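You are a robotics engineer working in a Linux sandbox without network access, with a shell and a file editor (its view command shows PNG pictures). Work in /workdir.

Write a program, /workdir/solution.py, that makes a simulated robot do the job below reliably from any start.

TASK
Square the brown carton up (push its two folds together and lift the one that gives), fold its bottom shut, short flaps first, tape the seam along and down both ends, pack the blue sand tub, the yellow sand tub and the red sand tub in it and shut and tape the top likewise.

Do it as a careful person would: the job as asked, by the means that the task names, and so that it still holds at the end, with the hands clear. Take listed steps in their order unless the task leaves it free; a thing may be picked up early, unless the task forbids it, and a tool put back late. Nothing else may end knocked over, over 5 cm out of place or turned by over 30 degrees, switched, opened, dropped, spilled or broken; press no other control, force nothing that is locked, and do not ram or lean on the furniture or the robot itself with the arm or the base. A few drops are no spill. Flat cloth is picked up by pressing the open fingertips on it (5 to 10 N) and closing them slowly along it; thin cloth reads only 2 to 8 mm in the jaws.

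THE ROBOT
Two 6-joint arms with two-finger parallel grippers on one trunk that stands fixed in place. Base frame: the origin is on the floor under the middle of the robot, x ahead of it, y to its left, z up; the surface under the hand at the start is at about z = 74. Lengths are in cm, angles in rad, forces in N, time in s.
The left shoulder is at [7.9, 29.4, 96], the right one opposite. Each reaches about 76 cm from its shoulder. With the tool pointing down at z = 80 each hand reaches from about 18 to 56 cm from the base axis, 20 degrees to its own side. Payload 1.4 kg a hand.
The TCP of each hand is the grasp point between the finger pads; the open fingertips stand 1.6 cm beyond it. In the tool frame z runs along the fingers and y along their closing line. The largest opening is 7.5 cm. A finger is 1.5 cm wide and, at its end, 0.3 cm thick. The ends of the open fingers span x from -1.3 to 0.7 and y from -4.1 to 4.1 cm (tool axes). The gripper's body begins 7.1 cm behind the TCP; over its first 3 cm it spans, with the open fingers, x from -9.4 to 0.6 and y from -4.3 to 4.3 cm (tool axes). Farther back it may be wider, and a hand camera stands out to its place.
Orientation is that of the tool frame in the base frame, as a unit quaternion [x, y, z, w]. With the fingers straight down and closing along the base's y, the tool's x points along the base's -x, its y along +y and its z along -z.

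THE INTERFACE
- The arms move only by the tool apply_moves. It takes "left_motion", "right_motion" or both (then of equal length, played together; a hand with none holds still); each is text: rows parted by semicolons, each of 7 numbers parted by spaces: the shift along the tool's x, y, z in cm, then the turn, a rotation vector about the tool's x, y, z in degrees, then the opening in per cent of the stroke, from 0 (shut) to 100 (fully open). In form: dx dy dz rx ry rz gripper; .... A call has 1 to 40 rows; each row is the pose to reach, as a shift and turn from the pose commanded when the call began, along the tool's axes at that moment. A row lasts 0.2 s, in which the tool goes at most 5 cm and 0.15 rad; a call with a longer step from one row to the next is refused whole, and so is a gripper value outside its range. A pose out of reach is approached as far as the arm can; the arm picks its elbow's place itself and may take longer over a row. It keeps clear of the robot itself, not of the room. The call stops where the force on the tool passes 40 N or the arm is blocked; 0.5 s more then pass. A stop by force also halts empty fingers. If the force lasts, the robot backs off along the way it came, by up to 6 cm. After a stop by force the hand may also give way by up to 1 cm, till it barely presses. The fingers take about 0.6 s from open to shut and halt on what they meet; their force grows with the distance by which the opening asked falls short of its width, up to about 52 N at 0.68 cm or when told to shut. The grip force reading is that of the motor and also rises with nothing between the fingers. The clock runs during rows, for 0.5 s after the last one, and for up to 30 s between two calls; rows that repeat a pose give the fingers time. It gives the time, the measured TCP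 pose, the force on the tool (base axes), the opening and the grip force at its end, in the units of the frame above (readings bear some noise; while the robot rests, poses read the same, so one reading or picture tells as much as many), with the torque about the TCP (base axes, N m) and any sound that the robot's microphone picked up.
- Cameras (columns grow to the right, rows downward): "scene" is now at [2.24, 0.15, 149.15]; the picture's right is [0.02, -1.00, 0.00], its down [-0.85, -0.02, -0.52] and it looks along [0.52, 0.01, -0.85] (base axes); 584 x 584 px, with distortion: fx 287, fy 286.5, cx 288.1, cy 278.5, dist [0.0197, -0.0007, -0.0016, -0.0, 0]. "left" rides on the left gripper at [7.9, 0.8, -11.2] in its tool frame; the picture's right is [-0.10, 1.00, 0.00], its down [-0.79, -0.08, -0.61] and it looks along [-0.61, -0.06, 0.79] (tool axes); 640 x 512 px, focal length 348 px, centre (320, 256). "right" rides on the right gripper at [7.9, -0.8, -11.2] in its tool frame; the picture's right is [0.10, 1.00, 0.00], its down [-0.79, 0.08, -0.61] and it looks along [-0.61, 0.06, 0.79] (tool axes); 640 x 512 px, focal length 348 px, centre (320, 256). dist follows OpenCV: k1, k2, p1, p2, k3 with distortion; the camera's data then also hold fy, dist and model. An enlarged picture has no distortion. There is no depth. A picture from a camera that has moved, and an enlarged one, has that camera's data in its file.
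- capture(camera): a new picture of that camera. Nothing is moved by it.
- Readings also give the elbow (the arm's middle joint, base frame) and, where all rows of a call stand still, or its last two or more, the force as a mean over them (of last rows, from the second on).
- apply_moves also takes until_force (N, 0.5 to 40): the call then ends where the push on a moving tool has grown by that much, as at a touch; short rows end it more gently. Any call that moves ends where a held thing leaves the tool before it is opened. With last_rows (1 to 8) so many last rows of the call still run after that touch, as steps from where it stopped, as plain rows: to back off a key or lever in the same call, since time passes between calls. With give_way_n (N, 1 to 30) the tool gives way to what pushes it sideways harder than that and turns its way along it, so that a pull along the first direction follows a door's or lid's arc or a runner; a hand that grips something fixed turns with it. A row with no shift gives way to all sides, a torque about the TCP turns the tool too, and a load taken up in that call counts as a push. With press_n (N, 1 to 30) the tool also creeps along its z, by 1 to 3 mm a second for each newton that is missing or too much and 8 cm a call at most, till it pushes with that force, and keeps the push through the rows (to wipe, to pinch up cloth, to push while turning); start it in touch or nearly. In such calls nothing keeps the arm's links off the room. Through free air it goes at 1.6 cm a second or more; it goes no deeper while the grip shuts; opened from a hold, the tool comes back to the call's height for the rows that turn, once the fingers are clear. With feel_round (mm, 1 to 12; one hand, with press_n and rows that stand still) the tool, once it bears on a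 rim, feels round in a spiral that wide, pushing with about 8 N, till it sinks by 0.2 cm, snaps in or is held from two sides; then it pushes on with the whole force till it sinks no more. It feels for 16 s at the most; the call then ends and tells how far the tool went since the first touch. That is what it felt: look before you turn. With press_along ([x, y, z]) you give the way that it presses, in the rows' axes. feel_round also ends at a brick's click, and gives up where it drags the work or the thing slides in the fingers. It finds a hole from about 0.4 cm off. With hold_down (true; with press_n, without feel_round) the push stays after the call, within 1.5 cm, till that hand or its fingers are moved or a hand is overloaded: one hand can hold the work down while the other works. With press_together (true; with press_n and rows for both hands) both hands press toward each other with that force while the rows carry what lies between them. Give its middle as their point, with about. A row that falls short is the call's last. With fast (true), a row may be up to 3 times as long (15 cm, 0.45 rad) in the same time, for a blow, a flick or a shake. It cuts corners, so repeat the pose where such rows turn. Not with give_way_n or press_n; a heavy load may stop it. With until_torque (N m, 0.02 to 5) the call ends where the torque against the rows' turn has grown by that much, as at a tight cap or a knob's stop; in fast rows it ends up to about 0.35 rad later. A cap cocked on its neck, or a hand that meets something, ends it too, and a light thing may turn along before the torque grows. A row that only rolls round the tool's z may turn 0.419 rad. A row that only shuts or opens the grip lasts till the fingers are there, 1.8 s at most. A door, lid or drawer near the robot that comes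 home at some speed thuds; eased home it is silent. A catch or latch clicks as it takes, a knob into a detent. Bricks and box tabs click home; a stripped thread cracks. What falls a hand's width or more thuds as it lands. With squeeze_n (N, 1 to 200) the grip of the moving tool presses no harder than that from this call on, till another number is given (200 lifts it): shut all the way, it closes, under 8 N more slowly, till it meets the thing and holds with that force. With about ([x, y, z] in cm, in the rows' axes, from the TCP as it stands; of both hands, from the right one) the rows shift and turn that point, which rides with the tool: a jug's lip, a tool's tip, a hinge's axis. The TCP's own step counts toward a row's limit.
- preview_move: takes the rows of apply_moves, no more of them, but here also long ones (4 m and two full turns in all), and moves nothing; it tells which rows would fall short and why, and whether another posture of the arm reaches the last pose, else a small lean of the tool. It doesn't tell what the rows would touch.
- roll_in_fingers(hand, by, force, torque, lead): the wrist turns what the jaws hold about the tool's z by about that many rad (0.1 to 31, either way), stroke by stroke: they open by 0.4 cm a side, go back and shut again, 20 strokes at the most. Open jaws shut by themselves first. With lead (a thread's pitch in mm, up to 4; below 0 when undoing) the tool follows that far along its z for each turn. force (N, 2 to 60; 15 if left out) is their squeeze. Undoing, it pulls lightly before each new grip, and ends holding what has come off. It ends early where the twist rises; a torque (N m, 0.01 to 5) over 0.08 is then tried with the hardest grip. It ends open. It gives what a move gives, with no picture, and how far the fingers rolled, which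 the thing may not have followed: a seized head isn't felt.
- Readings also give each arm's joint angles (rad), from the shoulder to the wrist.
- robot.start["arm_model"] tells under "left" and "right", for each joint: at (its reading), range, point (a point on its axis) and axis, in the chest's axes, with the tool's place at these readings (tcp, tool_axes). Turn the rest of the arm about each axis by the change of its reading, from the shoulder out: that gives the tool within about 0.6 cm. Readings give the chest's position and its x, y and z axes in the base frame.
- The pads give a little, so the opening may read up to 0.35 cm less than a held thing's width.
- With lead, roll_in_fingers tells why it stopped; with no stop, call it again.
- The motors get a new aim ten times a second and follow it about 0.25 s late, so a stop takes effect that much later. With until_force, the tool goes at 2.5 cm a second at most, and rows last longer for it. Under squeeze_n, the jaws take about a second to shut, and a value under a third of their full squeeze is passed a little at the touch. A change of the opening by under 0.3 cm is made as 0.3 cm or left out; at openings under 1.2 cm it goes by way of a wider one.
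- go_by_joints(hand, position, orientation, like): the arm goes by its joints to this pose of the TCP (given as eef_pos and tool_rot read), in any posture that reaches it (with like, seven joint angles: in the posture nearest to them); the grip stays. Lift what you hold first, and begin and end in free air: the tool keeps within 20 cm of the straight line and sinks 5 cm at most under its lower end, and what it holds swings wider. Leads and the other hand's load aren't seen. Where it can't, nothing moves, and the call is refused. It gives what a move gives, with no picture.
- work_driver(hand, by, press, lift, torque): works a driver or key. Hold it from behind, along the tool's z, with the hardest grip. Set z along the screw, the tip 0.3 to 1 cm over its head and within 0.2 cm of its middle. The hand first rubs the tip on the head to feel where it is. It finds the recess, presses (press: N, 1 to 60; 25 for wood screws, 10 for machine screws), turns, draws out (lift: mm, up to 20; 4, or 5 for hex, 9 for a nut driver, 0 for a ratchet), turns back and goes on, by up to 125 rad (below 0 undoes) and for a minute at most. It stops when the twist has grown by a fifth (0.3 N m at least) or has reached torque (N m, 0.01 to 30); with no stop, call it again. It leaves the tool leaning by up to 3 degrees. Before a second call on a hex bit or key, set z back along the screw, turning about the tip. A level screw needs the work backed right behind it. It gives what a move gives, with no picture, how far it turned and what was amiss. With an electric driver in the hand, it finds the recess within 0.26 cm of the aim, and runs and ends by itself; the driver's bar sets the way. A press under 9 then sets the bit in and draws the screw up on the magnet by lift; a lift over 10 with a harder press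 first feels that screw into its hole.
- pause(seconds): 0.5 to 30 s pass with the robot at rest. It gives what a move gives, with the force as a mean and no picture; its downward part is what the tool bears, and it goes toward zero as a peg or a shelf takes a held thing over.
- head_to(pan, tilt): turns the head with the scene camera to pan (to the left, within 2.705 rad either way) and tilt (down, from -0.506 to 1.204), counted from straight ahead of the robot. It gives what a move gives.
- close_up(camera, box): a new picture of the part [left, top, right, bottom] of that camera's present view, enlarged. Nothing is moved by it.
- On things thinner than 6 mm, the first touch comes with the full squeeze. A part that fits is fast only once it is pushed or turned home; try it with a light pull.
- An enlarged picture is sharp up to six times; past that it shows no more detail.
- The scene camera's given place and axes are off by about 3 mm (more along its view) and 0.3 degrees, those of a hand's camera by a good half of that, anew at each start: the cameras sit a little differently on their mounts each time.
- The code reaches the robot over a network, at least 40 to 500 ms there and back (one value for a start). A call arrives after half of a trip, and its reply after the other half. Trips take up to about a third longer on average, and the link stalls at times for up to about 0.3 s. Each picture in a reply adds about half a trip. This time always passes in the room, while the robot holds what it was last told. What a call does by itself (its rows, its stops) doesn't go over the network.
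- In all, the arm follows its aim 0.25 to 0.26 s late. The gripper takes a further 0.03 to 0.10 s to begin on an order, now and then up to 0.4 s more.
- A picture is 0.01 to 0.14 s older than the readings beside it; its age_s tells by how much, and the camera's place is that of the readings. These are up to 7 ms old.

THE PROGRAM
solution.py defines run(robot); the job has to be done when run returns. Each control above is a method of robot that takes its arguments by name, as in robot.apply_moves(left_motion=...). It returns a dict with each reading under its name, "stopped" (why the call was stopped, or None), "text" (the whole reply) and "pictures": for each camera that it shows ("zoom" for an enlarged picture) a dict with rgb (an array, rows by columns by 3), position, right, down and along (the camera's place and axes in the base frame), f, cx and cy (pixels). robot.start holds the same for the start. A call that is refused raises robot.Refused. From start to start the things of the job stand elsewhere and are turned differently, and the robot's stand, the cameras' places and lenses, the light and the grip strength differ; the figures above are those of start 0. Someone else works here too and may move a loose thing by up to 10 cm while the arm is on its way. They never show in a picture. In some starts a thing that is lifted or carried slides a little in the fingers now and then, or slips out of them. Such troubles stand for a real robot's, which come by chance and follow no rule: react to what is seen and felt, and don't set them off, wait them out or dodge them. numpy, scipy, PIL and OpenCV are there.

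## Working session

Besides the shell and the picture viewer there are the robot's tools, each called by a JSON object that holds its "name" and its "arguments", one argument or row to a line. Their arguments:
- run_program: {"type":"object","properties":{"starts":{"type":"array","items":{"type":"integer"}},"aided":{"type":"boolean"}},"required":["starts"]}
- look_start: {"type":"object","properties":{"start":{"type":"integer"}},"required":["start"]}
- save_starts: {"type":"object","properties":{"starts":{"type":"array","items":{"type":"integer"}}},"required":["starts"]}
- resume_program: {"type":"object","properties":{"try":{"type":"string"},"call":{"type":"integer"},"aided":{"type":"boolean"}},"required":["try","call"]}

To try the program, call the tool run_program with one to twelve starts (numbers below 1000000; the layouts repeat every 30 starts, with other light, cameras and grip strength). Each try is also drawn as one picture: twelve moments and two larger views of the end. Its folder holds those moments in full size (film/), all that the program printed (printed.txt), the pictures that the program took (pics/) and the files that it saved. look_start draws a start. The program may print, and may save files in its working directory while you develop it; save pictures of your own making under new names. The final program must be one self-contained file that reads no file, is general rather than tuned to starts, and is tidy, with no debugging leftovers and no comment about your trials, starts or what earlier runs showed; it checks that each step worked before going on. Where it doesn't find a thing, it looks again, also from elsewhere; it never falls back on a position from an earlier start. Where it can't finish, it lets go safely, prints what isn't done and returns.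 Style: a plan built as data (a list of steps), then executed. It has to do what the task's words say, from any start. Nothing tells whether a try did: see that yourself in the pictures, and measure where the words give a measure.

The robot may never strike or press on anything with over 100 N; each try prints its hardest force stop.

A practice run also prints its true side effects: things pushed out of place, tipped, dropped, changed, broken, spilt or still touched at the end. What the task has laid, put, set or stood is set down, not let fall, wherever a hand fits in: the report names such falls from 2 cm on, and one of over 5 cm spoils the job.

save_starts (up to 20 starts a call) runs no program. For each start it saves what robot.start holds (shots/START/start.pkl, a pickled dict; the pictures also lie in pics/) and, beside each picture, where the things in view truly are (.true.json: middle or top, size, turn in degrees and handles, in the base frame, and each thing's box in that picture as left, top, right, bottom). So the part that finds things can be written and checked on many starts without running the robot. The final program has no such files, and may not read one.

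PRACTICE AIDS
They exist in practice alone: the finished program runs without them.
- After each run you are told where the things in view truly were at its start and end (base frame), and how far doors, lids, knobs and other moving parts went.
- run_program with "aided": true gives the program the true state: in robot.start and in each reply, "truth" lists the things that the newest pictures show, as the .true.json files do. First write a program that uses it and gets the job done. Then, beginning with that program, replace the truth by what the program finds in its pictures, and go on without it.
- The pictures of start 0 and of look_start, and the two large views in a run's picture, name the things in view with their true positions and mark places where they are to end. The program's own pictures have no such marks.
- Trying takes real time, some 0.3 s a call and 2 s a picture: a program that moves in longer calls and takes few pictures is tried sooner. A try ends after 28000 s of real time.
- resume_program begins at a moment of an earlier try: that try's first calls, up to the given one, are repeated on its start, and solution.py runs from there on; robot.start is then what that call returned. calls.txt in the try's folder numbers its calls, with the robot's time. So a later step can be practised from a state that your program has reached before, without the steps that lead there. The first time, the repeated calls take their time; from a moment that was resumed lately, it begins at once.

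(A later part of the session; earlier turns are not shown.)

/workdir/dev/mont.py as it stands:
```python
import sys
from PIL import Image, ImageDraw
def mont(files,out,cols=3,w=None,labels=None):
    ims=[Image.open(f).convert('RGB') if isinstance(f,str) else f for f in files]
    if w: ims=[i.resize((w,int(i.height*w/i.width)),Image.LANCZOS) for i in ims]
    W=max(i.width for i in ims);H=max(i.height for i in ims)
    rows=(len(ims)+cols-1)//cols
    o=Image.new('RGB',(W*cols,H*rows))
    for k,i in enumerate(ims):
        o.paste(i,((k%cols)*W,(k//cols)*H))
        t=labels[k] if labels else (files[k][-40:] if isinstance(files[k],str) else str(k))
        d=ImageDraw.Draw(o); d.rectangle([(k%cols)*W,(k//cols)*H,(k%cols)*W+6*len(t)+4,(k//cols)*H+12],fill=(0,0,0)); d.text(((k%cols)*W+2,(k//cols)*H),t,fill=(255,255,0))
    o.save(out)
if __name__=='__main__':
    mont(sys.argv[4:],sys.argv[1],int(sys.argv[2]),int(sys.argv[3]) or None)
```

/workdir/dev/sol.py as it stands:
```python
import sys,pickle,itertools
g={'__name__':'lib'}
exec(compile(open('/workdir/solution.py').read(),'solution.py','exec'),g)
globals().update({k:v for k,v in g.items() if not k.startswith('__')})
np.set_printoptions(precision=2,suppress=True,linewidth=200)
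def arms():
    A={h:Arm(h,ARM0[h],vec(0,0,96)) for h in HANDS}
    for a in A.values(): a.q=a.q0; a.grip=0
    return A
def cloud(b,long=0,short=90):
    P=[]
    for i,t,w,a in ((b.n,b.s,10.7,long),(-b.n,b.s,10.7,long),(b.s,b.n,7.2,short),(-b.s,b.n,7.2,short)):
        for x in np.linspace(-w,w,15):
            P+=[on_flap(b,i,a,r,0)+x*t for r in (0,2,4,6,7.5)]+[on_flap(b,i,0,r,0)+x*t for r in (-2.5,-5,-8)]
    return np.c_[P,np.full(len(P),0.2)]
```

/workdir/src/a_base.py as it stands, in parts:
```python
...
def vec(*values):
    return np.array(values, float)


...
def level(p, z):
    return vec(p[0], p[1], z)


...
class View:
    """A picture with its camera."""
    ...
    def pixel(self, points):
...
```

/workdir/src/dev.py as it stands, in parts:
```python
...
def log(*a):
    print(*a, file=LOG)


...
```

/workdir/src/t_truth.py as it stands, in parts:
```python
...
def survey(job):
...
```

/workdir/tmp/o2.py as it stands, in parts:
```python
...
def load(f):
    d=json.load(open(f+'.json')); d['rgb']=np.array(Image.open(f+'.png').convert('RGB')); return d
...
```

{"name": "resume_program", "arguments": {
  "try": "061_start28",
  "call": 140,
  "aided": true
}}

```text
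start 28: the program ran to its end; ended at 1044 s after 300 calls; force stops 0; side effects: none; picture: runs/063_start28/film.png
truly, at the start (base frame, cm): brown carton middle [51.5, -16.0, 74.2], turned -90.0 degrees; blue sand tub middle [49.5, 13.7, 76.5], turned -109.0 degrees; brown carton inside top [47.0, -16.0, 81.8], turned -90.0 degrees; yellow sand tub middle [52.3, 4.3, 76.5], turned -71.0 degrees; red sand tub middle [58.5, 12.0, 76.5], turned -102.0 degrees; brown carton left bottom flap middle [43.0, -12.5, 74.8], turned to 0.0 degrees (shut 90.0, open 0.0); brown carton front bottom flap middle [42.6, -16.0, 74.2], turned to 0.0 degrees (shut 90.0, open 0.0); brown carton back bottom flap middle [42.6, -31.0, 75.1], turned to 0.0 degrees (shut 90.0, open 0.0); brown carton left wall middle [51.5, -12.5, 74.8], turned to 2.0 degrees (shut 90.0, open 0.0); brown carton back wall middle [51.5, -31.0, 75.1], turned to 178.0 degrees (shut 90.0, open 0.0); brown carton left top flap middle [60.0, -12.5, 74.8], turned to 0.0 degrees (shut 90.0, open 0.0); brown carton front top flap middle [60.4, -16.0, 74.2], turned to 0.0 degrees (shut 90.0, open 0.0); folded yellow t-shirt middle [51.8, 35.8, 77.1], turned -89.0 degrees; folded yellow t-shirt middle [52.9, 35.1, 75.0], turned -91.0 degrees; brown carton back top flap middle [60.4, -31.0, 75.1], turned to 0.0 degrees (shut 90.0, open 0.0); order tray middle [53.5, 9.0, 74.6], turned -90.0 degrees
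truly, at the end (base frame, cm): brown carton middle [54.1, -16.5, 79.2], turned -53.0 degrees; blue sand tub middle [48.4, -20.5, 76.4], turned 34.0 degrees; brown carton back top flap middle [44.4, -24.1, 86.6], turned to 52.8 degrees (shut 90.0, open 0.0); brown carton back wall middle [42.0, -26.0, 79.2], turned to 90.8 degrees (shut 90.0, open 0.0); folded yellow t-shirt middle [51.8, 35.8, 77.1], turned -89.0 degrees; folded yellow t-shirt middle [52.9, 35.1, 75.0], turned -91.0 degrees; brown carton right top flap middle [52.4, -27.2, 84.1], turned to 87.7 degrees (shut 90.0, open 0.0); red tape gun middle [55.9, -52.9, 76.9], turned 5.0 degrees; brown carton left top flap middle [43.6, -15.4, 84.1], turned to 87.7 degrees (shut 90.0, open 0.0); brown carton right wall middle [54.8, -30.2, 79.2], turned to 89.2 degrees (shut 90.0, open 0.0)
truly, parts that move: brown carton left bottom flap turns from 90 (shut) to 0 (open) degrees: 0 at the start, 0 to 90 on the way, 89.7 at the end; brown carton front bottom flap turns from 90 (shut) to 0 (open) degrees: 0 at the start, -11.5 to 90.3 on the way, 90 at the end; brown carton back bottom flap turns from 90 (shut) to 0 (open) degrees: 0 at the start, -5.8 to 90.2 on the way, 90 at the end; brown carton left wall turns from 90 (shut) to 0 (open) degrees: 2 at the start, 2 to 89.9 on the way, 89.2 at the end; brown carton back wall turns from 90 (shut) to 0 (open) degrees: 178 at the start, 90.1 to 178 on the way, 90.8 at the end; brown carton left top flap turns from 90 (shut) to 0 (open) degrees: 0 at the start, 0 to 129.6 on the way, 87.7 at the end; brown carton front top flap turns from 90 (shut) to 0 (open) degrees: 0 at the start, -20.6 to 90.3 on the way, 53 at the end; brown carton back top flap turns from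 90 (shut) to 0 (open) degrees: 0 at the start, -35 to 90.3 on the way, 52.8 at the end
```

```bash
cd /workdir; D=$(ls -d runs/063*); grep -E "^t[0-9]+ \(|CARTON|==|ANG" $D/log.txt | sed -n '1,/== down/p;/== near2/,$p' | cut -c1-130 | sed 's/ [Bl]w=[0-9]*//g' | grep -v "^t.*(2[12]\.. -\?0.0 -55" ; ./py dev/mont.py tmp/m.png 4 350 $(ls $D/pics/*zoom.png | sed -n '2,5p') $(ls $D/pics/*zoom.png | tail -6)
```

```text
== start
t361 (-1.8 -5.5 0.0 2.5) -> s -0.31 z -5.56 n -0.20 
t363 (-0.3 -5.5 0.0 3.8) -> s -0.09 z -5.50 n 0.06 
t364 (-0.1 -2.0 0.0 3.8) -> s -0.10 z -2.12 n 0.05 rip
t365 (-0.1 -1.5 0.0 3.8) -> s -0.09 z -1.37 n -0.01 rip
t366 (-0.1 -1.1 0.0 3.8) -> s -0.07 z -0.89 n -0.01 rip
t367 (-0.1 -0.7 0.0 3.8) -> s -0.01 z -0.48 n 0.07 rip
t368 (-0.1 -0.3 0.0 3.8) -> s 0.62 z 0.31 n 0.17 riprip
t369 (-0.1 0.1 0.0 3.8) -> s 1.11 z 0.80 n 0.16 riprip
t371 (1.9 0.9 0.0 0.0 6.0) -> s 3.68 z 0.78 n -0.33 : ripriprip, rip
t373 (8.4 0.8 0.0 0.5 6.0) -> s 7.51 z 0.72 n 0.06 : riprip, riprip
   ANG Bbf=90 Btf=0 fbf=90 ftf=2 lbf=90 ltf=0 rbf=90 rtf=-0 rw=89 [42.6, -25.8, 86.6] -45.0 90
== anchor
   ANG Bbf=90 Btf=0 fbf=90 ftf=2 lbf=90 ltf=0 rbf=90 rtf=-0 rw=89 [42.6, -25.8, 86.6] -45.0 90
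== end
t384 (12.0 0.7 -18.3 0.3 6.0) -> s 11.67 z 0.49 n 0.01 : rip, ripriprip
t385 (16.4 0.5 -36.7 0.3 6.0) -> s 16.29 z 0.25 n -0.08 ripriprip
t387 (20.8 0.2 -55.0 0.3 6.0) -> s 20.80 z 0.05 n -0.17 ripriprip
   ANG Bbf=90 Btf=0 fbf=90 ftf=2 lbf=90 ltf=0 rbf=90 rtf=-0 rw=89 [42.6, -25.8, 86.6] -45.0 90
t389 (21.3 0.1 -55.0 0.0 4.5) -> s 21.06 z 0.07 n -0.24 ripriprip
t390 (21.8 0.1 -55.0 0.0 4.5) -> s 21.52 z 0.08 n -0.38 ripriprip
t391 (22.3 0.1 -55.0 0.0 4.5) -> s 21.90 z 0.08 n -0.37 ripriprip
t392 (22.8 0.1 -55.0 0.0 4.5) -> s 22.31 z 0.08 n -0.37 ripriprip
t393 (23.3 0.1 -55.0 0.0 4.5) -> s 24.08 z -1.50 n -0.33 ripriprip
t394 (24.1 -1.9 -55.0 -2.5 0.0) -> s 23.67 z -1.76 n -0.33 ripriprip
t395 (23.7 -1.9 -55.0 -3.8 0.0) -> s 23.57 z -1.82 n -0.27 ripriprip
t397 (23.6 -6.6 -55.0 -3.8) -> s 23.64 z -6.22 n 0.14 ripriprip
   ANG Bbf=90 Btf=0 fbf=90 ftf=1 lbf=90 ltf=0 rbf=90 rtf=-0 rw=89 [42.6, -25.8, 86.6] -45.0 90
t399 (23.6 -6.6 -46.0 -3.8) -> s 23.74 z -6.51 n 0.20 
t400 (23.6 -6.6 -41.0 -3.8) -> s 23.44 z -6.44 n 0.22 snap
t401 (25.1 -6.6 -46.0) -> s 25.26 z -6.96 n -0.22 
t412 (26.6 2.1 -46.0) -> s 26.62 z 2.10 n 0.15 
== down
== near2
   CARTON (46.0 -20.2 79.2) yaw 87 roll -0 pitch -0 a 89 cost 0.01 7
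   ANG Bbf=90 Btf=-11 rbf=90 rtf=74 rw=89 [53.7, -20.5, 79.2] -93.0 90
   ANG Bbf=90 Btf=-5 fbf=90 ftf=-6 lbf=90 ltf=103 rbf=90 rtf=106 rw=89 [53.8, -20.5, 79.2] -93.0 90
   ANG Bbf=90 Btf=33 fbf=90 ftf=-5 lbf=90 ltf=104 rbf=90 rtf=106 rw=89 [53.9, -20.6, 79.2] -93.0 90
   ANG Bbf=90 Btf=33 fbf=90 ftf=-5 lbf=90 ltf=84 rbf=90 rtf=86 rw=89 [53.9, -20.6, 79.2] -93.0 90
   ANG Bbf=90 Btf=44 fbf=90 ftf=-5 lbf=90 ltf=86 rbf=90 rtf=87 rw=89 [54.1, -20.6, 79.2] -93.0 90
   ANG Bbf=90 Btf=58 fbf=90 ftf=-5 lbf=90 ltf=87 rbf=90 rtf=88 rw=89 [54.2, -20.5, 79.2] -93.0 90
   ANG Bbf=90 Btf=74 fbf=90 ftf=-5 lbf=90 ltf=88 rbf=90 rtf=89 rw=89 [54.2, -20.5, 79.2] -92.0 90
   ANG Bbf=90 Btf=82 fbf=90 ftf=-5 lbf=90 ltf=89 rbf=90 rtf=89 rw=89 [54.2, -20.5, 79.2] -92.0 90
   ANG Bbf=90 Btf=82 fbf=90 ftf=-5 lbf=90 ltf=89 rbf=90 rtf=89 rw=89 [54.2, -20.5, 79.2] -92.0 90
== far2
   CARTON (46.6 -20.2 79.2) yaw 88 roll -0 pitch 0 a 89 cost 0.02 12
   ANG Bbf=90 Btf=47 fbf=90 ftf=-5 lbf=90 ltf=86 rbf=90 rtf=87 rw=89 [54.3, -20.4, 79.2] -92.0 90
   ANG Bbf=90 Btf=47 fbf=90 ftf=-1 lbf=90 ltf=86 rbf=90 rtf=87 rw=89 [54.3, -20.4, 79.2] -92.0 90
   ANG Bbf=90 Btf=47 fbf=90 ftf=14 lbf=90 ltf=86 rbf=90 rtf=87 rw=89 [54.3, -20.4, 79.2] -92.0 90
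   ANG Bbf=90 Btf=47 fbf=90 ftf=28 lbf=90 ltf=86 rbf=90 rtf=87 rw=89 [54.3, -20.4, 79.2] -92.0 90
   ANG Bbf=90 Btf=47 fbf=90 ftf=43 lbf=90 ltf=87 rbf=90 rtf=87 rw=89 [54.1, -20.5, 79.2] -93.0 90
   ANG Bbf=90 Btf=47 fbf=90 ftf=58 lbf=90 ltf=88 rbf=90 rtf=87 rw=89 [54.1, -20.5, 79.2] -93.0 90
   ANG Bbf=90 Btf=47 fbf=90 ftf=74 lbf=90 ltf=89 rbf=90 rtf=88 rw=89 [54.2, -20.6, 79.2] -93.0 90
   ANG Bbf=90 Btf=47 fbf=90 ftf=83 lbf=90 ltf=89 rbf=90 rtf=89 rw=89 [54.2, -20.5, 79.2] -93.0 90
   ANG Bbf=90 Btf=47 fbf=90 ftf=83 lbf=90 ltf=89 rbf=90 rtf=89 rw=89 [54.2, -20.6, 79.2] -93.0 90
== turn2
   CARTON (46.5 -20.2 79.2) yaw 87 roll -0 pitch -0 a 89 cost 0.03 12
   ANG Bbf=90 Btf=47 fbf=90 ftf=48 lbf=90 ltf=87 rbf=90 rtf=87 rw=89 [54.2, -20.6, 79.2] -93.0 90
   CARTON (46.5 -19.8 79.2) yaw 86 roll -0 pitch -0 a 89 cost 0.04 12
   CARTON (48.0 -21.3 79.2) yaw 127 roll 0 pitch 0 a 89 cost 0.04 12
== gun2
   CARTON (48.0 -21.3 79.2) yaw 127 roll 0 pitch 0 a 89 cost 0.02 7
   ANG Bbf=90 Btf=47 ltf=87 rtf=87 rw=89 [54.1, -16.6, 79.2] -53.0 90
== hold2
   ANG Bbf=90 Btf=48 fbf=90 ftf=48 lbf=90 ltf=87 rbf=90 rtf=87 rw=89 [54.1, -16.6, 79.2] -53.0 90
   ANG Bbf=90 Btf=90 fbf=90 ftf=90 lbf=90 ltf=90 rbf=90 rtf=90 rw=89 [54.1, -16.5, 79.2] -53.0 90
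   CARTON (48.0 -21.3 79.2) yaw 127 roll -0 pitch 0 a 89 cost 0.05 12
   ANG Bbf=90 Btf=90 fbf=90 ftf=90 lbf=90 ltf=90 rbf=90 rtf=90 rw=89 [54.1, -16.5, 79.2] -53.0 90
== start2
t945 (-1.8 -5.5 0.0 2.5) -> s -0.24 z -5.70 n -0.58 
t946 (-0.2 -5.5 0.0 3.8) -> s -0.09 z -5.58 n -0.19 
t948 (-0.1 -2.0 0.0 3.8) -> s -0.07 z -2.47 n -0.08 
t949 (-0.1 -1.5 0.0 3.8) -> s -0.06 z -2.01 n -0.12 
t950 (-0.1 -1.1 0.0 3.8) -> s -0.05 z -1.61 n -0.12 
t951 (-0.1 -0.7 0.0 3.8) -> s -0.09 z -1.37 n -0.09 
t952 (-0.1 -0.3 0.0 3.8) -> s -0.08 z -1.00 n -0.11 
t952 (-0.1 0.1 0.0 3.8) -> s -0.05 z -0.38 n -0.15 
t954 (-0.1 0.5 0.0 3.8) -> s 0.98 z 0.76 n 0.11 
t955 (1.9 1.3 0.0 0.0 6.0) -> s 3.46 z 1.00 n -0.41 
t957 (8.4 1.0 0.0 0.5 6.0) -> s 7.92 z 0.98 n 0.09 
   ANG Bbf=90 Btf=90 fbf=90 ftf=90 lbf=90 ltf=90 rbf=90 rtf=90 rw=89 [54.1, -16.5, 79.2] -53.0 90
== anchor2
   ANG Bbf=90 Btf=53 fbf=90 ftf=90 lbf=90 ltf=90 rbf=90 rtf=90 rw=89 [54.1, -16.5, 79.2] -53.0 90
== end2
t968 (12.4 1.0 -18.3 0.3 6.0) -> s 12.18 z 0.73 n -0.12 
t970 (16.6 0.7 -36.7 0.3 6.0) -> s 16.45 z 0.43 n -0.51 
t972 (20.8 0.4 -55.0 0.3 6.0) -> s 20.70 z 0.20 n -0.26 
   ANG Bbf=90 Btf=53 fbf=90 ftf=90 lbf=90 ltf=90 rbf=90 rtf=90 rw=89 [54.1, -16.5, 79.2] -53.0 90
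t974 (21.3 0.2 -55.0 0.0 4.5) -> s 20.83 z 0.25 n -0.33 
t975 (21.8 0.2 -55.0 0.0 4.5) -> s 21.35 z 0.27 n -0.37 
t976 (22.3 0.2 -55.0 0.0 4.5) -> s 21.77 z 0.23 n -0.38 
t977 (22.8 0.2 -55.0 0.0 4.5) -> s 22.39 z 0.26 n -0.40 
t978 (23.3 0.2 -55.0 0.0 4.5) -> s 22.71 z 0.24 n -0.34 
t978 (23.8 0.2 -55.0 0.0 4.5) -> s 24.54 z -1.45 n -0.34 
t980 (24.5 -1.8 -55.0 -2.5 0.0) -> s 23.98 z -1.62 n -0.40 
t981 (24.0 -1.8 -55.0 -3.8 0.0) -> s 23.85 z -1.72 n -0.32 
t983 (23.9 -6.5 -55.0 -3.8) -> s 23.98 z -6.31 n 0.09 
   ANG Bbf=90 Btf=53 fbf=90 ftf=86 lbf=90 ltf=90 rbf=90 rtf=89 rw=89 [54.1, -16.5, 79.2] -53.0 90
t985 (23.9 -6.5 -46.0 -3.8) -> s 24.02 z -6.38 n 0.41 
t986 (23.9 -6.5 -41.0 -3.8) -> s 24.06 z -6.22 n 0.46 
t987 (23.9 -6.5 -38.0 -3.8) -> s 24.26 z -6.14 n 0.52 
t988 (23.9 -6.5 -35.0 -3.8) -> s 24.34 z -6.04 n 0.60 
t989 (25.4 -6.5 -40.0) -> s 25.58 z -6.71 n 0.11 
t1001 (26.9 2.2 -40.0) -> s 26.68 z 2.10 n 0.09 
== down2
== home
   ANG Bbf=90 Btf=53 fbf=90 ftf=53 lbf=90 ltf=88 rbf=90 rtf=88 rw=89 [54.1, -16.5, 79.2] -53.0 90
```

View /workdir/tmp/m.png

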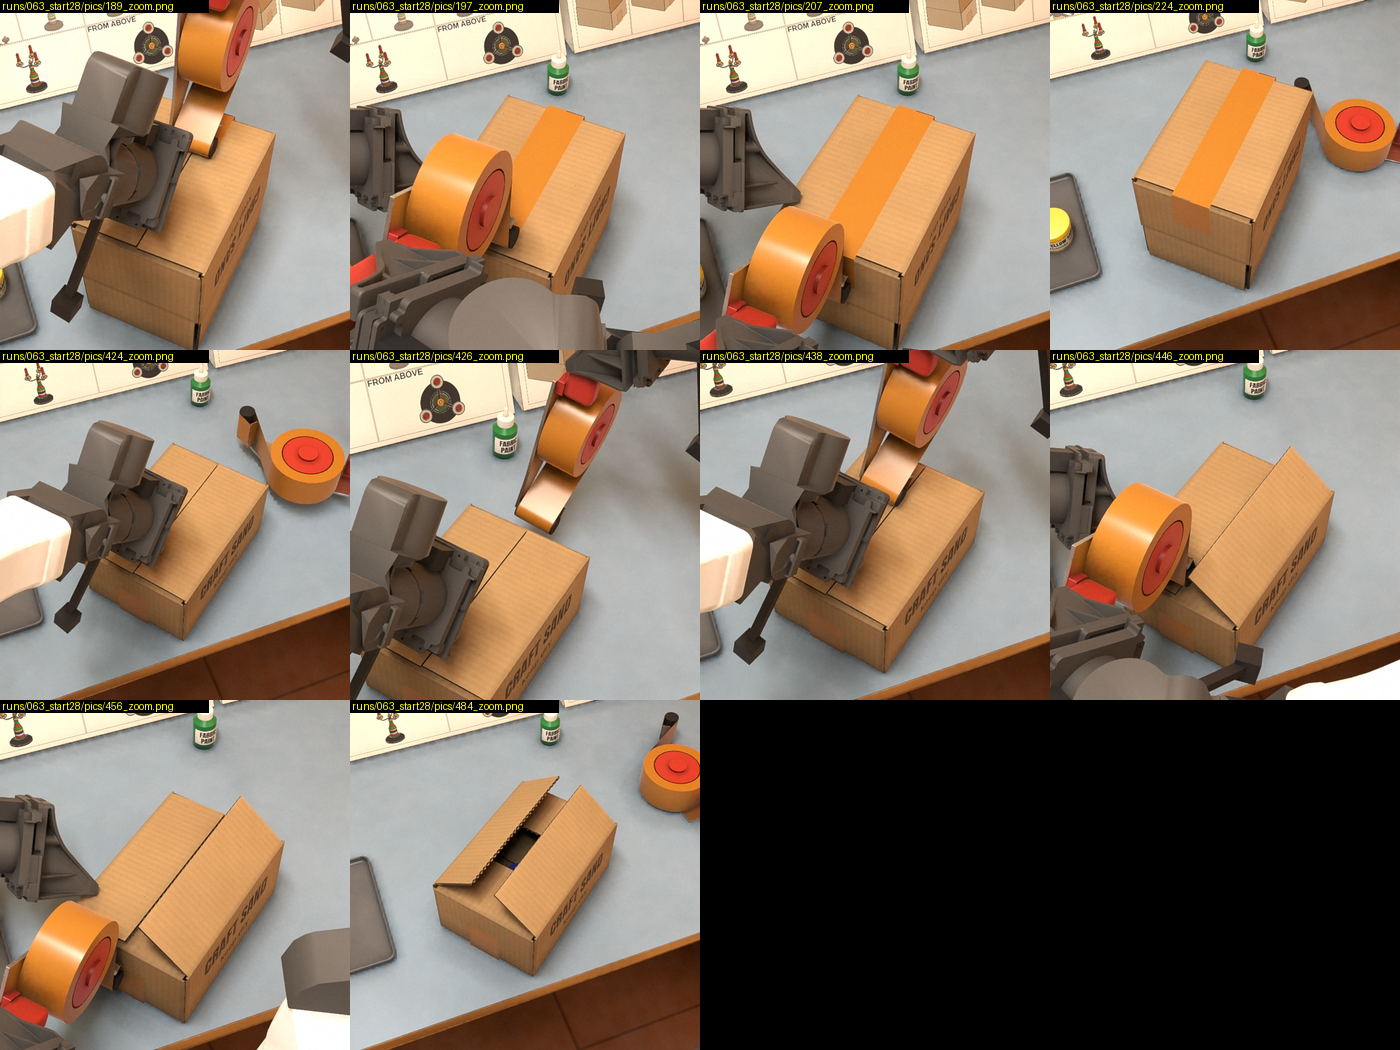

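```bash
cd /workdir && D=$(ls -d runs/063*); grep -E "GUN|== gun|== start|== end|== down" $D/log.txt; sed -n '/== gun2/,/== hold2/p' $D/log.txt | cut -c1-150; sed -n '/== down$/,/== back/p' $D/log.txt | cut -c1-150;  sed -n '/== down2/,$p' $D/log.txt | cut -c1-150; cat $D/printed.txt | tail
```

```text
== start
   GUN true-model s -0.7 n -0.0 z -0.1 115.0 91
== end
   GUN true-model s 0.0 n 0.1 z 0.7 -45.0 90
   GUN true-model s 0.4 n 0.3 z 0.4 -43.0 91
== down
== gun2
== start2
   GUN true-model s -0.8 n 0.6 z -0.3 51.0 96
== end2
   GUN true-model s -0.3 n 0.8 z 0.6 -46.0 93
   GUN true-model s 0.1 n 0.9 z 0.3 -44.0 94
== down2
== gun2
   CARTON (48.0 -21.3 79.2) yaw 127 roll 0 pitch 0 a 89 cost 0.02 7
   ANG Bbf=90 Btf=47 Bw=91 ltf=87 rtf=87 rw=89 [54.1, -16.6, 79.2] -53.0 90
t919 r (46.8 -54.6 83.4) e(0.1 -0.3 0.0) w5.3 
t920 r (47.9 -53.2 76.6) e(-0.0 -0.2 0.1) w5.3 
t922 r (47.9 -53.2 76.6) e(0.1 -0.3 0.0) w2.2 
t924 r (47.9 -53.2 80.6) e(0.1 -0.0 -0.1) w2.2 
MARK gun2 923.6
== hold2
== down
t421 r (55.3 -48.9 107.6) e(0.1 0.3 0.4) w2.2 
t424 r (48.0 -53.9 80.6) e(0.4 0.1 0.3) w2.2 
t425 r (48.0 -53.9 76.9) e(1.1 0.7 2.0) w2.2 
t426 r (48.0 -53.9 76.6) e(0.9 0.4 2.1) w2.2 
t428 r (48.0 -53.9 76.6) e(0.3 0.1 1.3) w5.3 
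t429 r (46.8 -55.3 83.4) e(0.0 0.2 -0.2) w5.3 
t434 r (20.0 -50.0 97.0) e(0.1 -0.3 -0.0) w5.3 
MARK down 434.0
== back
== down2
t1010 r (48.0 -53.9 80.6) e(0.3 0.2 0.6) w2.2 
t1012 r (48.0 -53.9 76.9) e(0.8 0.0 1.3) w2.2 
t1013 r (48.0 -53.9 76.6) e(0.8 -0.1 0.8) w2.2 
t1014 r (48.0 -53.9 76.6) e(0.3 0.0 0.3) w5.3 
t1016 r (46.8 -55.3 83.4) e(0.2 0.3 -0.4) w5.3 
t1020 r (20.0 -50.0 97.0) e(0.1 -0.0 -0.3) w5.3 
MARK down2 1020.5
== home
t1026 r (46.9 -55.8 82.9) e(-0.1 -0.0 0.3) w5.3 
t1027 r (48.7 -53.5 76.6) e(0.2 -0.1 0.2) w5.3 
t1029 r (48.7 -53.5 76.6) e(0.2 -0.1 0.2) w2.2 
t1030 r (48.7 -53.5 80.6) e(0.3 0.1 -0.2) w2.2 
t1033 r (49.4 -55.4 80.6) e(0.3 -0.1 -0.2) w2.2 
t1035 r (49.4 -55.4 76.9) e(0.3 -0.2 0.4) w2.2 
t1036 r (49.4 -55.4 76.6) e(-0.0 -0.2 0.2) w2.2 
t1038 r (49.4 -55.4 76.6) e(0.0 -0.1 0.2) w5.3 
t1039 r (46.5 -55.7 82.9) e(0.2 -0.1 -0.2) w5.3 
t1043 r (20.0 -50.0 97.0) e(0.3 -0.3 0.0) w5.3 
MARK home 1043.1
   ANG Bbf=90 Btf=53 Bw=91 fbf=90 ftf=53 lbf=90 ltf=88 lw=89 rbf=90 rtf=88 rw=89 [54.1, -16.5, 79.2] -53.0 90
```

```bash
cd /workdir
./py - <<'P'
from PIL import Image
import glob
W=230
m=Image.new('RGB',(6*W,5*170))
for i in range(30):
    f=sorted(glob.glob('shots/%d/pics/*scene.png'%i))[0]
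    a=Image.open(f); w,h=a.size
    m.paste(a.crop((int(.15*w),int(.12*h),int(.98*w),int(.73*h))).resize((W,170),Image.LANCZOS),(i%6*W,i//6*170))
m.save('tmp/m.png')
P
ls runs/007_start0 runs/007_start0/pics runs/009_start28
```

```text
runs/007_start0:
calls.txt
film
film.png
log.txt
pics
printed.txt
solution.py
survey.pkl

runs/007_start0/pics:
000_left.json
000_left.png
000_right.json
000_right.png
000_scene.json
000_scene.png
003_scene.json
003_scene.png
004_zoom.json
004_zoom.png
005_zoom.json
005_zoom.png

runs/009_start28:
cal.pkl
calls.txt
film
film.png
log.txt
pics
printed.txt
solution.py
```

View /workdir/tmp/m.png

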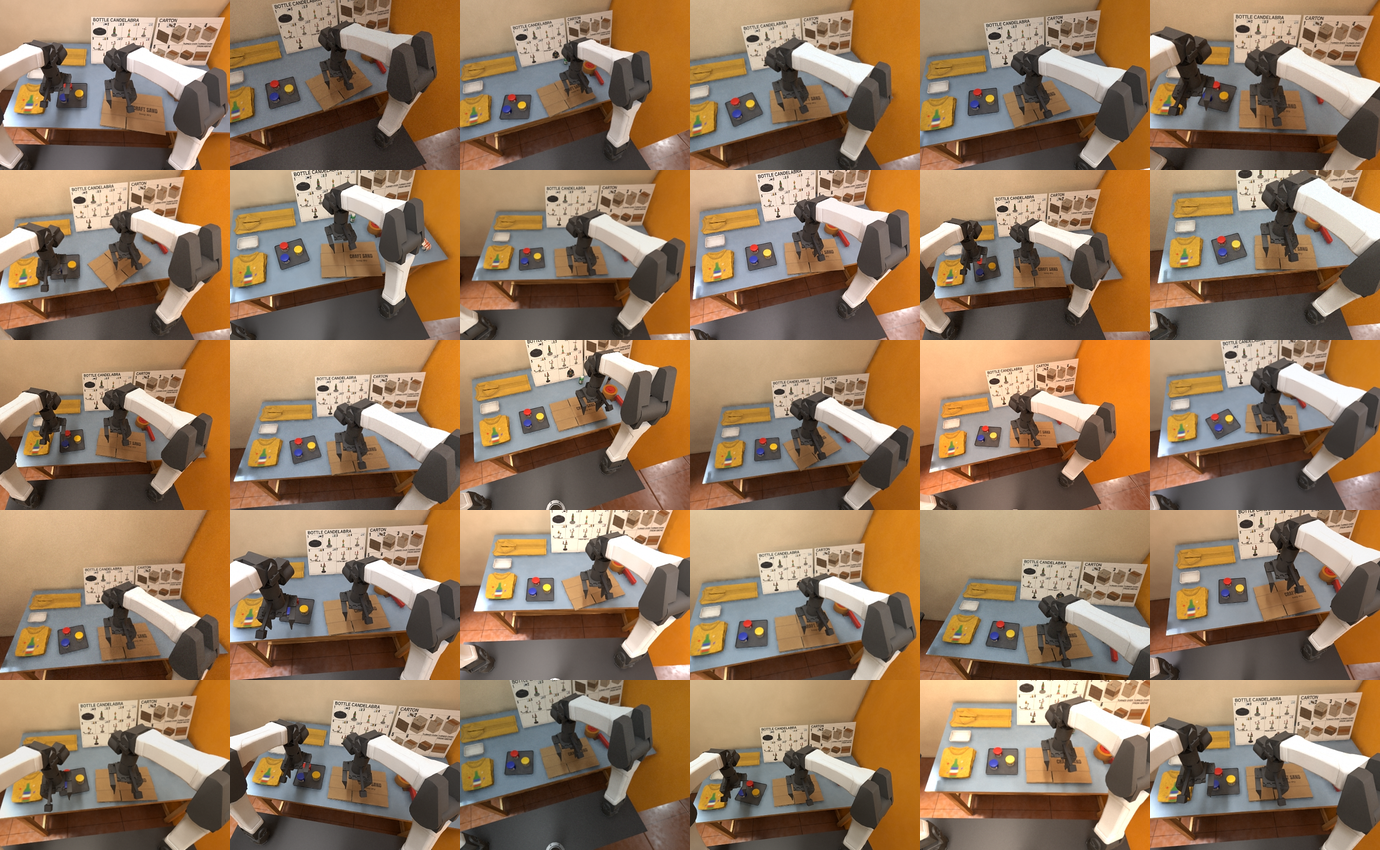

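```bash
cd /workdir
./py - <<'P'
import pickle
p,t=pickle.load(open('runs/007_start3/survey.pkl','rb'))
print({k:{a:(b.shape if hasattr(b,'shape') and b.size>9 else b) for a,b in v.items()} for k,v in list(p.items())[:2]}); print(list(p)); print([x['name'] for x in t] if isinstance(t,list) else list(t))
P
./py dev/mont.py tmp/m.png 3 470 runs/007_start{3,7}/pics/00[345]*.png
```

```text
{'scene': {'rgb': (584, 584, 3), 'p': array([  2.23,  -2.5 , 149.64]), 'R': array([[-0.344 , -0.939 ,  0.    ],
       [-0.7634,  0.2797, -0.5823],
       [ 0.5467, -0.2003, -0.813 ]]), 'K': array([[289.5,   0. , 288.1],
       [  0. , 289. , 278.5],
       [  0. ,   0. ,   1. ]]), 'dist': array([ 0.0197, -0.0007, -0.0016, -0.    ,  0.    ])}, 'carton': {'rgb': (584, 584, 3), 'p': array([  2.23,  -2.5 , 149.64]), 'R': array([[-0.344 , -0.939 ,  0.    ],
       [-0.7634,  0.2797, -0.5823],
       [ 0.5467, -0.2003, -0.813 ]]), 'K': array([[966.2,   0. , 227.6],
       [  0. , 966.2, 251.6],
       [  0. ,   0. ,   1. ]]), 'dist': array([0., 0., 0., 0., 0.])}}
['scene', 'carton', 'gun']
['blue sand tub', 'brown carton inside', 'yellow sand tub', 'red sand tub', 'brown carton left bottom flap', 'brown carton front bottom flap', 'folded yellow t-shirt', 'brown carton back bottom flap', 'brown carton left wall', 'brown carton back wall', 'brown carton left top flap', 'brown carton front top flap', 'brown carton back top flap', 'order tray', 'brown carton']
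```

View /workdir/tmp/m.png

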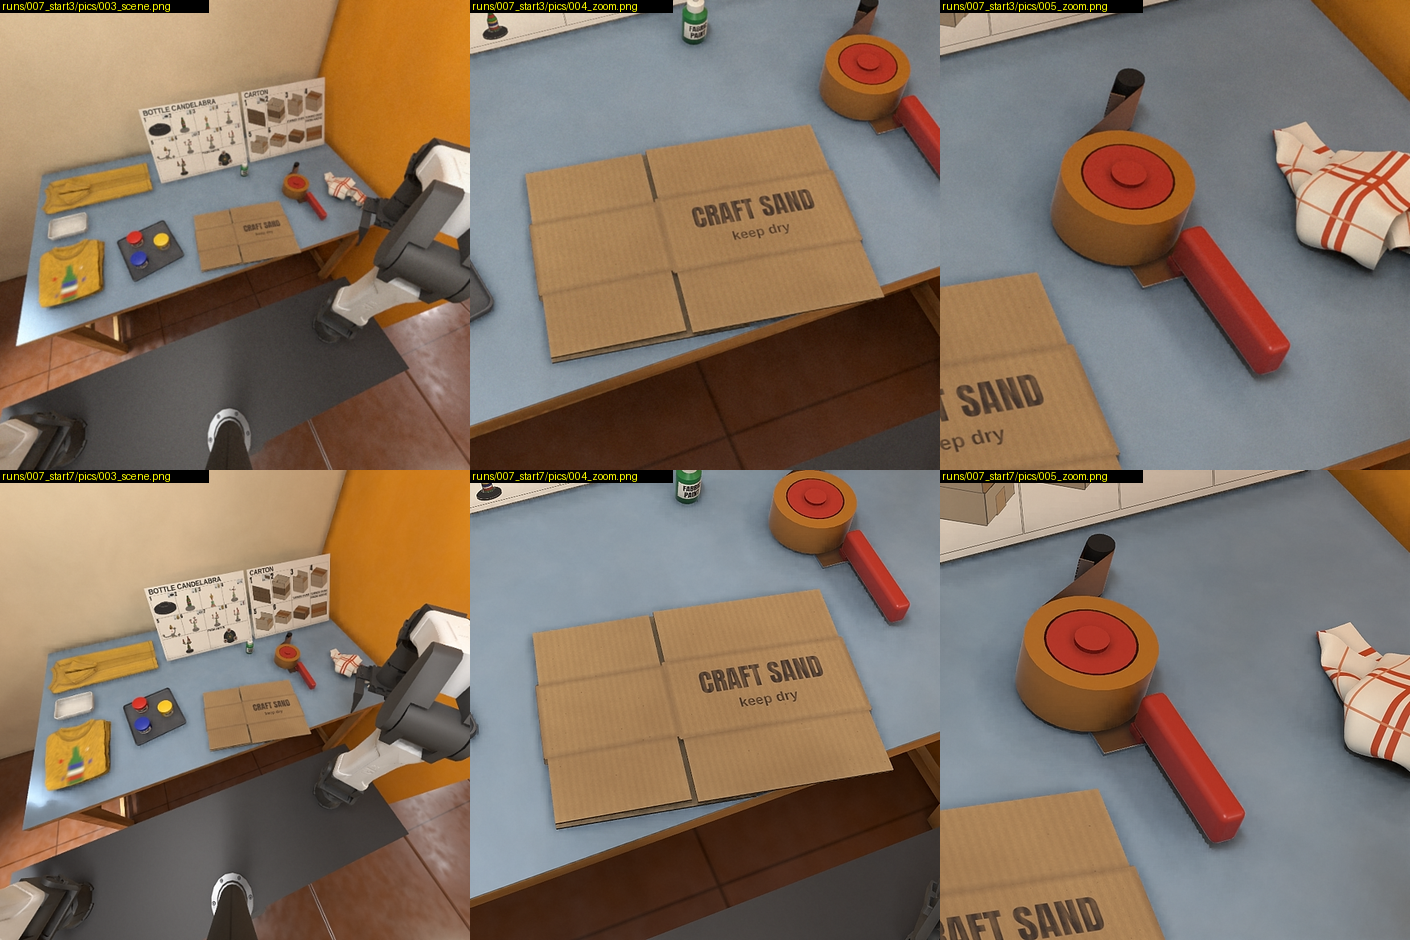

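```bash
cd /workdir && cat > tmp/s.py <<'P'
from sol import *
import glob,json
from PIL import Image
def load(f):
    j=json.load(open(f[:-4]+'.json')); j=j.get('camera',j) if 'position' not in j else j
    return View(dict(j,rgb=np.array(Image.open(f).convert('RGB'))))
def feat(rgb):
    l=np.log(rgb.astype(float)+4); return np.stack([l[...,0]-l[...,1],l[...,2]-l[...,1],l.mean(-1)],-1)
def at(v,p,r=1):
    u,w=np.round(v.pixel(p)).astype(int)
    if not(0<=u<584 and 0<=w<584): return np.full(3,np.nan)
    return np.median(feat(v.rgb[w-r:w+r+1,u-r:u+r+1]).reshape(-1,3),0)
LAY=pickle.load(open('dev/layouts.pkl','rb'))
S={}
for i in range(12):
    d='runs/007_start%d/pics/'%i; v,c,g=[load(d+n) for n in ('003_scene.png','004_zoom.png','005_zoom.png')]
    t=pickle.load(open('runs/007_start%d/survey.pkl'%i,'rb'))[1]; D=vec(*LAY[i]['d'],0)
    T=at(v,vec(70,-20,74)+D,3)
    o={'T':T,'Tzoom':at(c,vec(70,-20,74)+D,8)-T}
    for k,p in dict(Tleft=(38,20,74),Tleft2=(68,10,74),Tright=(42,-48,74),Tright2=(72,-62,74),board=(80,-10,75.5),floor=(25,-20,74)).items(): o[k]=at(v,vec(*p)+D)-T
    o['carton']=at(c,vec(*t['brown carton left top flap']['centre']),4)-T
    o['carton2']=at(c,vec(*t['brown carton back bottom flap']['centre']),4)-T
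    for k in ('red','yellow','blue'): o[k]=at(v,level(t[k+' sand tub']['centre'],78.6))-T
    o['shirt']=at(v,vec(45,30,76)+D)-T
    C=np.mean([t[k+' sand tub']['centre'] for k in ('red','yellow','blue')],0); o['tray']=at(v,level(C,74.4))-T
    f=feat(g.rgb)-T; red=(f[...,0]>1.1)&(f[...,1]>-.5); o['gunred']=np.median(f[red],0)
    org=(f[...,0]>.55)&(f[...,1]<-.9); org[:,450:]=0; o['roll']=np.median(f[org],0)
    for k,x in o.items(): S.setdefault(k,[]).append(x)
for k,x in S.items(): print('%-8s'%k,np.nanmedian(x,0),np.nanmin(x,0),np.nanmax(x,0))
d='runs/063_start28/pics/'
v=load(d+'426_zoom.png'); F=feat(v.rgb); k=584/350
T=np.median(F[200:260,500:560].reshape(-1,3),0); print('T28',T)
for n,(x,y) in dict(top=(200,215),nearwall=(210,270),endwall=(120,290),rolltop=(240,55),rollhi=(222,80),hub=(247,88),ribbon=(195,150),hand=(100,220),hand2=(70,160),board=(100,60),shadow=(100,330)).items():
    print(n,np.median(F[int(y*k)-2:int(y*k)+3,int(x*k)-2:int(x*k)+3].reshape(-1,3),0)-T)
v=load(d+'224_zoom.png'); F=feat(v.rgb)
for n,(x,y) in dict(top=(130,150),tape=(170,135),tail=(140,215),nearwall=(222,215),endwall=(110,220),stilt=(150,262),edge=(300,270),floor=(320,320)).items():
    print(n,np.median(F[int(y*k)-2:int(y*k)+3,int(x*k)-2:int(x*k)+3].reshape(-1,3),0)-T)
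P
./py tmp/s.py
```

```text
T        [-0.06  0.05  4.96] [-0.09  0.02  4.74] [-0.03  0.09  5.11]
Tzoom    [ 0.   -0.    0.03] [-0.01 -0.01 -0.04] [0.   0.01 0.09]
Tleft    [-0.    0.01  0.05] [-0.02 -0.01 -0.02] [0.01 0.02 0.14]
Tleft2   [-0.    0.01  0.01] [-0.01 -0.08 -0.54] [0.11 0.01 0.03]
Tright   [ 0.02 -0.    0.  ] [ 0.   -0.02 -0.03] [0.03 0.02 0.04]
Tright2  [ 0.06 -0.03 -0.19] [ 0.02 -1.01 -0.81] [ 0.87 -0.   -0.14]
board    [-0.    0.   -0.05] [-0.01 -0.01 -0.07] [ 0.01  0.01 -0.01]
floor    [ 0.66 -0.57 -1.31] [ 0.57 -0.73 -1.49] [ 0.7  -0.37 -1.18]
carton   [ 0.34 -0.45 -0.14] [ 0.33 -0.46 -0.2 ] [ 0.36 -0.43 -0.09]
carton2  [ 0.36 -0.46 -0.21] [ 0.34 -0.48 -0.3 ] [ 0.38 -0.44 -0.11]
red      [ 1.43 -0.33 -0.58] [ 1.26 -0.35 -0.64] [ 1.48 -0.23 -0.45]
yellow   [ 0.29 -1.38 -0.06] [ 0.18 -1.78 -0.17] [ 0.35 -1.02  0.04]
blue     [-0.04  0.8  -0.47] [-0.06  0.7  -0.5 ] [-0.02  0.86 -0.36]
shirt    [ 0.38 -1.19 -0.2 ] [ 0.36 -1.23 -0.25] [ 0.4  -1.12 -0.13]
tray     [ 0.12 -0.08 -0.56] [ 0.11 -0.12 -0.65] [ 0.17 -0.06 -0.54]
gunred   [ 1.26 -0.37 -0.76] [ 1.23 -0.4  -0.84] [ 1.29 -0.33 -0.69]
roll     [ 0.61 -1.15 -0.59] [ 0.58 -1.34 -0.82] [ 0.65 -1.05 -0.5 ]
T28 [ 0.07 -0.09  4.9 ]
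top [ 0.23 -0.35  0.2 ]
nearwall [ 0.29 -0.36 -0.42]
endwall [ 0.3 -0.4 -0.3]
rolltop [ 0.71 -0.26 -0.6 ]
rollhi [ 0.42 -0.82 -0.1 ]
hub [ 0.93 -0.1  -0.69]
ribbon [ 0.05 -0.08  0.52]
hand [ 0.04 -0.04 -0.66]
hand2 [ 0.08 -0.06 -0.42]
board [ 0.09 -0.04 -0.84]
shadow [ 0.25 -0.35 -0.11]
top [ 0.23 -0.35  0.25]
tape [ 0.42 -0.9  -0.02]
tail [ 0.4  -0.49 -0.3 ]
nearwall [ 0.33 -0.4  -0.31]
endwall [ 0.25 -0.35 -0.22]
stilt [ 0.22 -0.32 -0.29]
edge [ 0.36 -0.54 -0.22]
floor [ 0.53 -0.45 -0.92]
```

```bash
cd /workdir && cat > dev/pic.py <<'P'
from sol import *
import glob,json
from PIL import Image
def load(f):
    j=json.load(open(f[:-4]+'.json')); j=j.get('camera',j) if 'position' not in j else j
    return View(dict(j,rgb=np.array(Image.open(f).convert('RGB'))))
def sheet(ims,cols,w,out='/workdir/tmp/m.png'):
    ims=[cv2.resize(np.ascontiguousarray(i if i.ndim==3 else np.dstack([i]*3)).astype(np.uint8),(w,w),interpolation=cv2.INTER_AREA) for i in ims]
    ims+=[np.zeros_like(ims[0])]*(-len(ims)%cols)
    Image.fromarray(np.vstack([np.hstack(ims[k:k+cols]) for k in range(0,len(ims),cols)])).save(out)
P
cat > tmp/s.py <<'P'
from pic import *
def table(v):
    g=np.stack(np.meshgrid(np.arange(42,66,1.),np.arange(-45,25,1.),[74.]),-1).reshape(-1,3)
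    u=np.round(v.pixel(g)).astype(int); l=np.log(v.rgb[u[:,1],u[:,0]]+4.)
    w=l[:,0]-l[:,2]; return np.median(l[w<np.percentile(w,30)],0)
fs=sorted(glob.glob('runs/063*/pics/*scene.png'))
print(np.array([table(load(f)) for f in fs[::4]]))
T=table(load(fs[1])); ims=[]
for f in ('runs/063_start28/pics/426_zoom.png','runs/063_start28/pics/224_zoom.png','runs/059_start28/pics/065_zoom.png','runs/007_start3/pics/004_zoom.png'):
    v=load(f); t=T if '28' in f else table(load('runs/007_start3/pics/003_scene.png'))
    l=np.log(cv2.GaussianBlur(v.rgb.astype(np.float32),(0,0),.8)+4)-t
    w=l[...,0]-l[...,2]; r=l[...,0]-l[...,1]; L=l.mean(-1)
    pal=np.array([[0,0,90],[0,110,220],[0,220,220],[0,170,0],[240,240,0],[240,140,0],[220,0,0],[240,0,240],[255,255,255]])
    ims+=[v.rgb,pal[np.digitize(w,[.1,.2,.3,.4,.5,.9,1.1,1.3])],pal[np.digitize(r,[.05,.1,.15,.2,.3,.45,.6,.9])],pal[np.digitize(L,[-1,-.8,-.6,-.45,-.3,-.15,.1,.35])]]
sheet(ims,4,330)
P
./py tmp/s.py
```

```text
[[5.15 5.18 5.18]
 [5.19 5.22 5.23]
 [5.19 5.22 5.23]
 [5.06 5.08 5.09]
 [5.19 5.22 5.23]
 [5.19 5.23 5.23]
 [5.25 5.26 5.25]]
```

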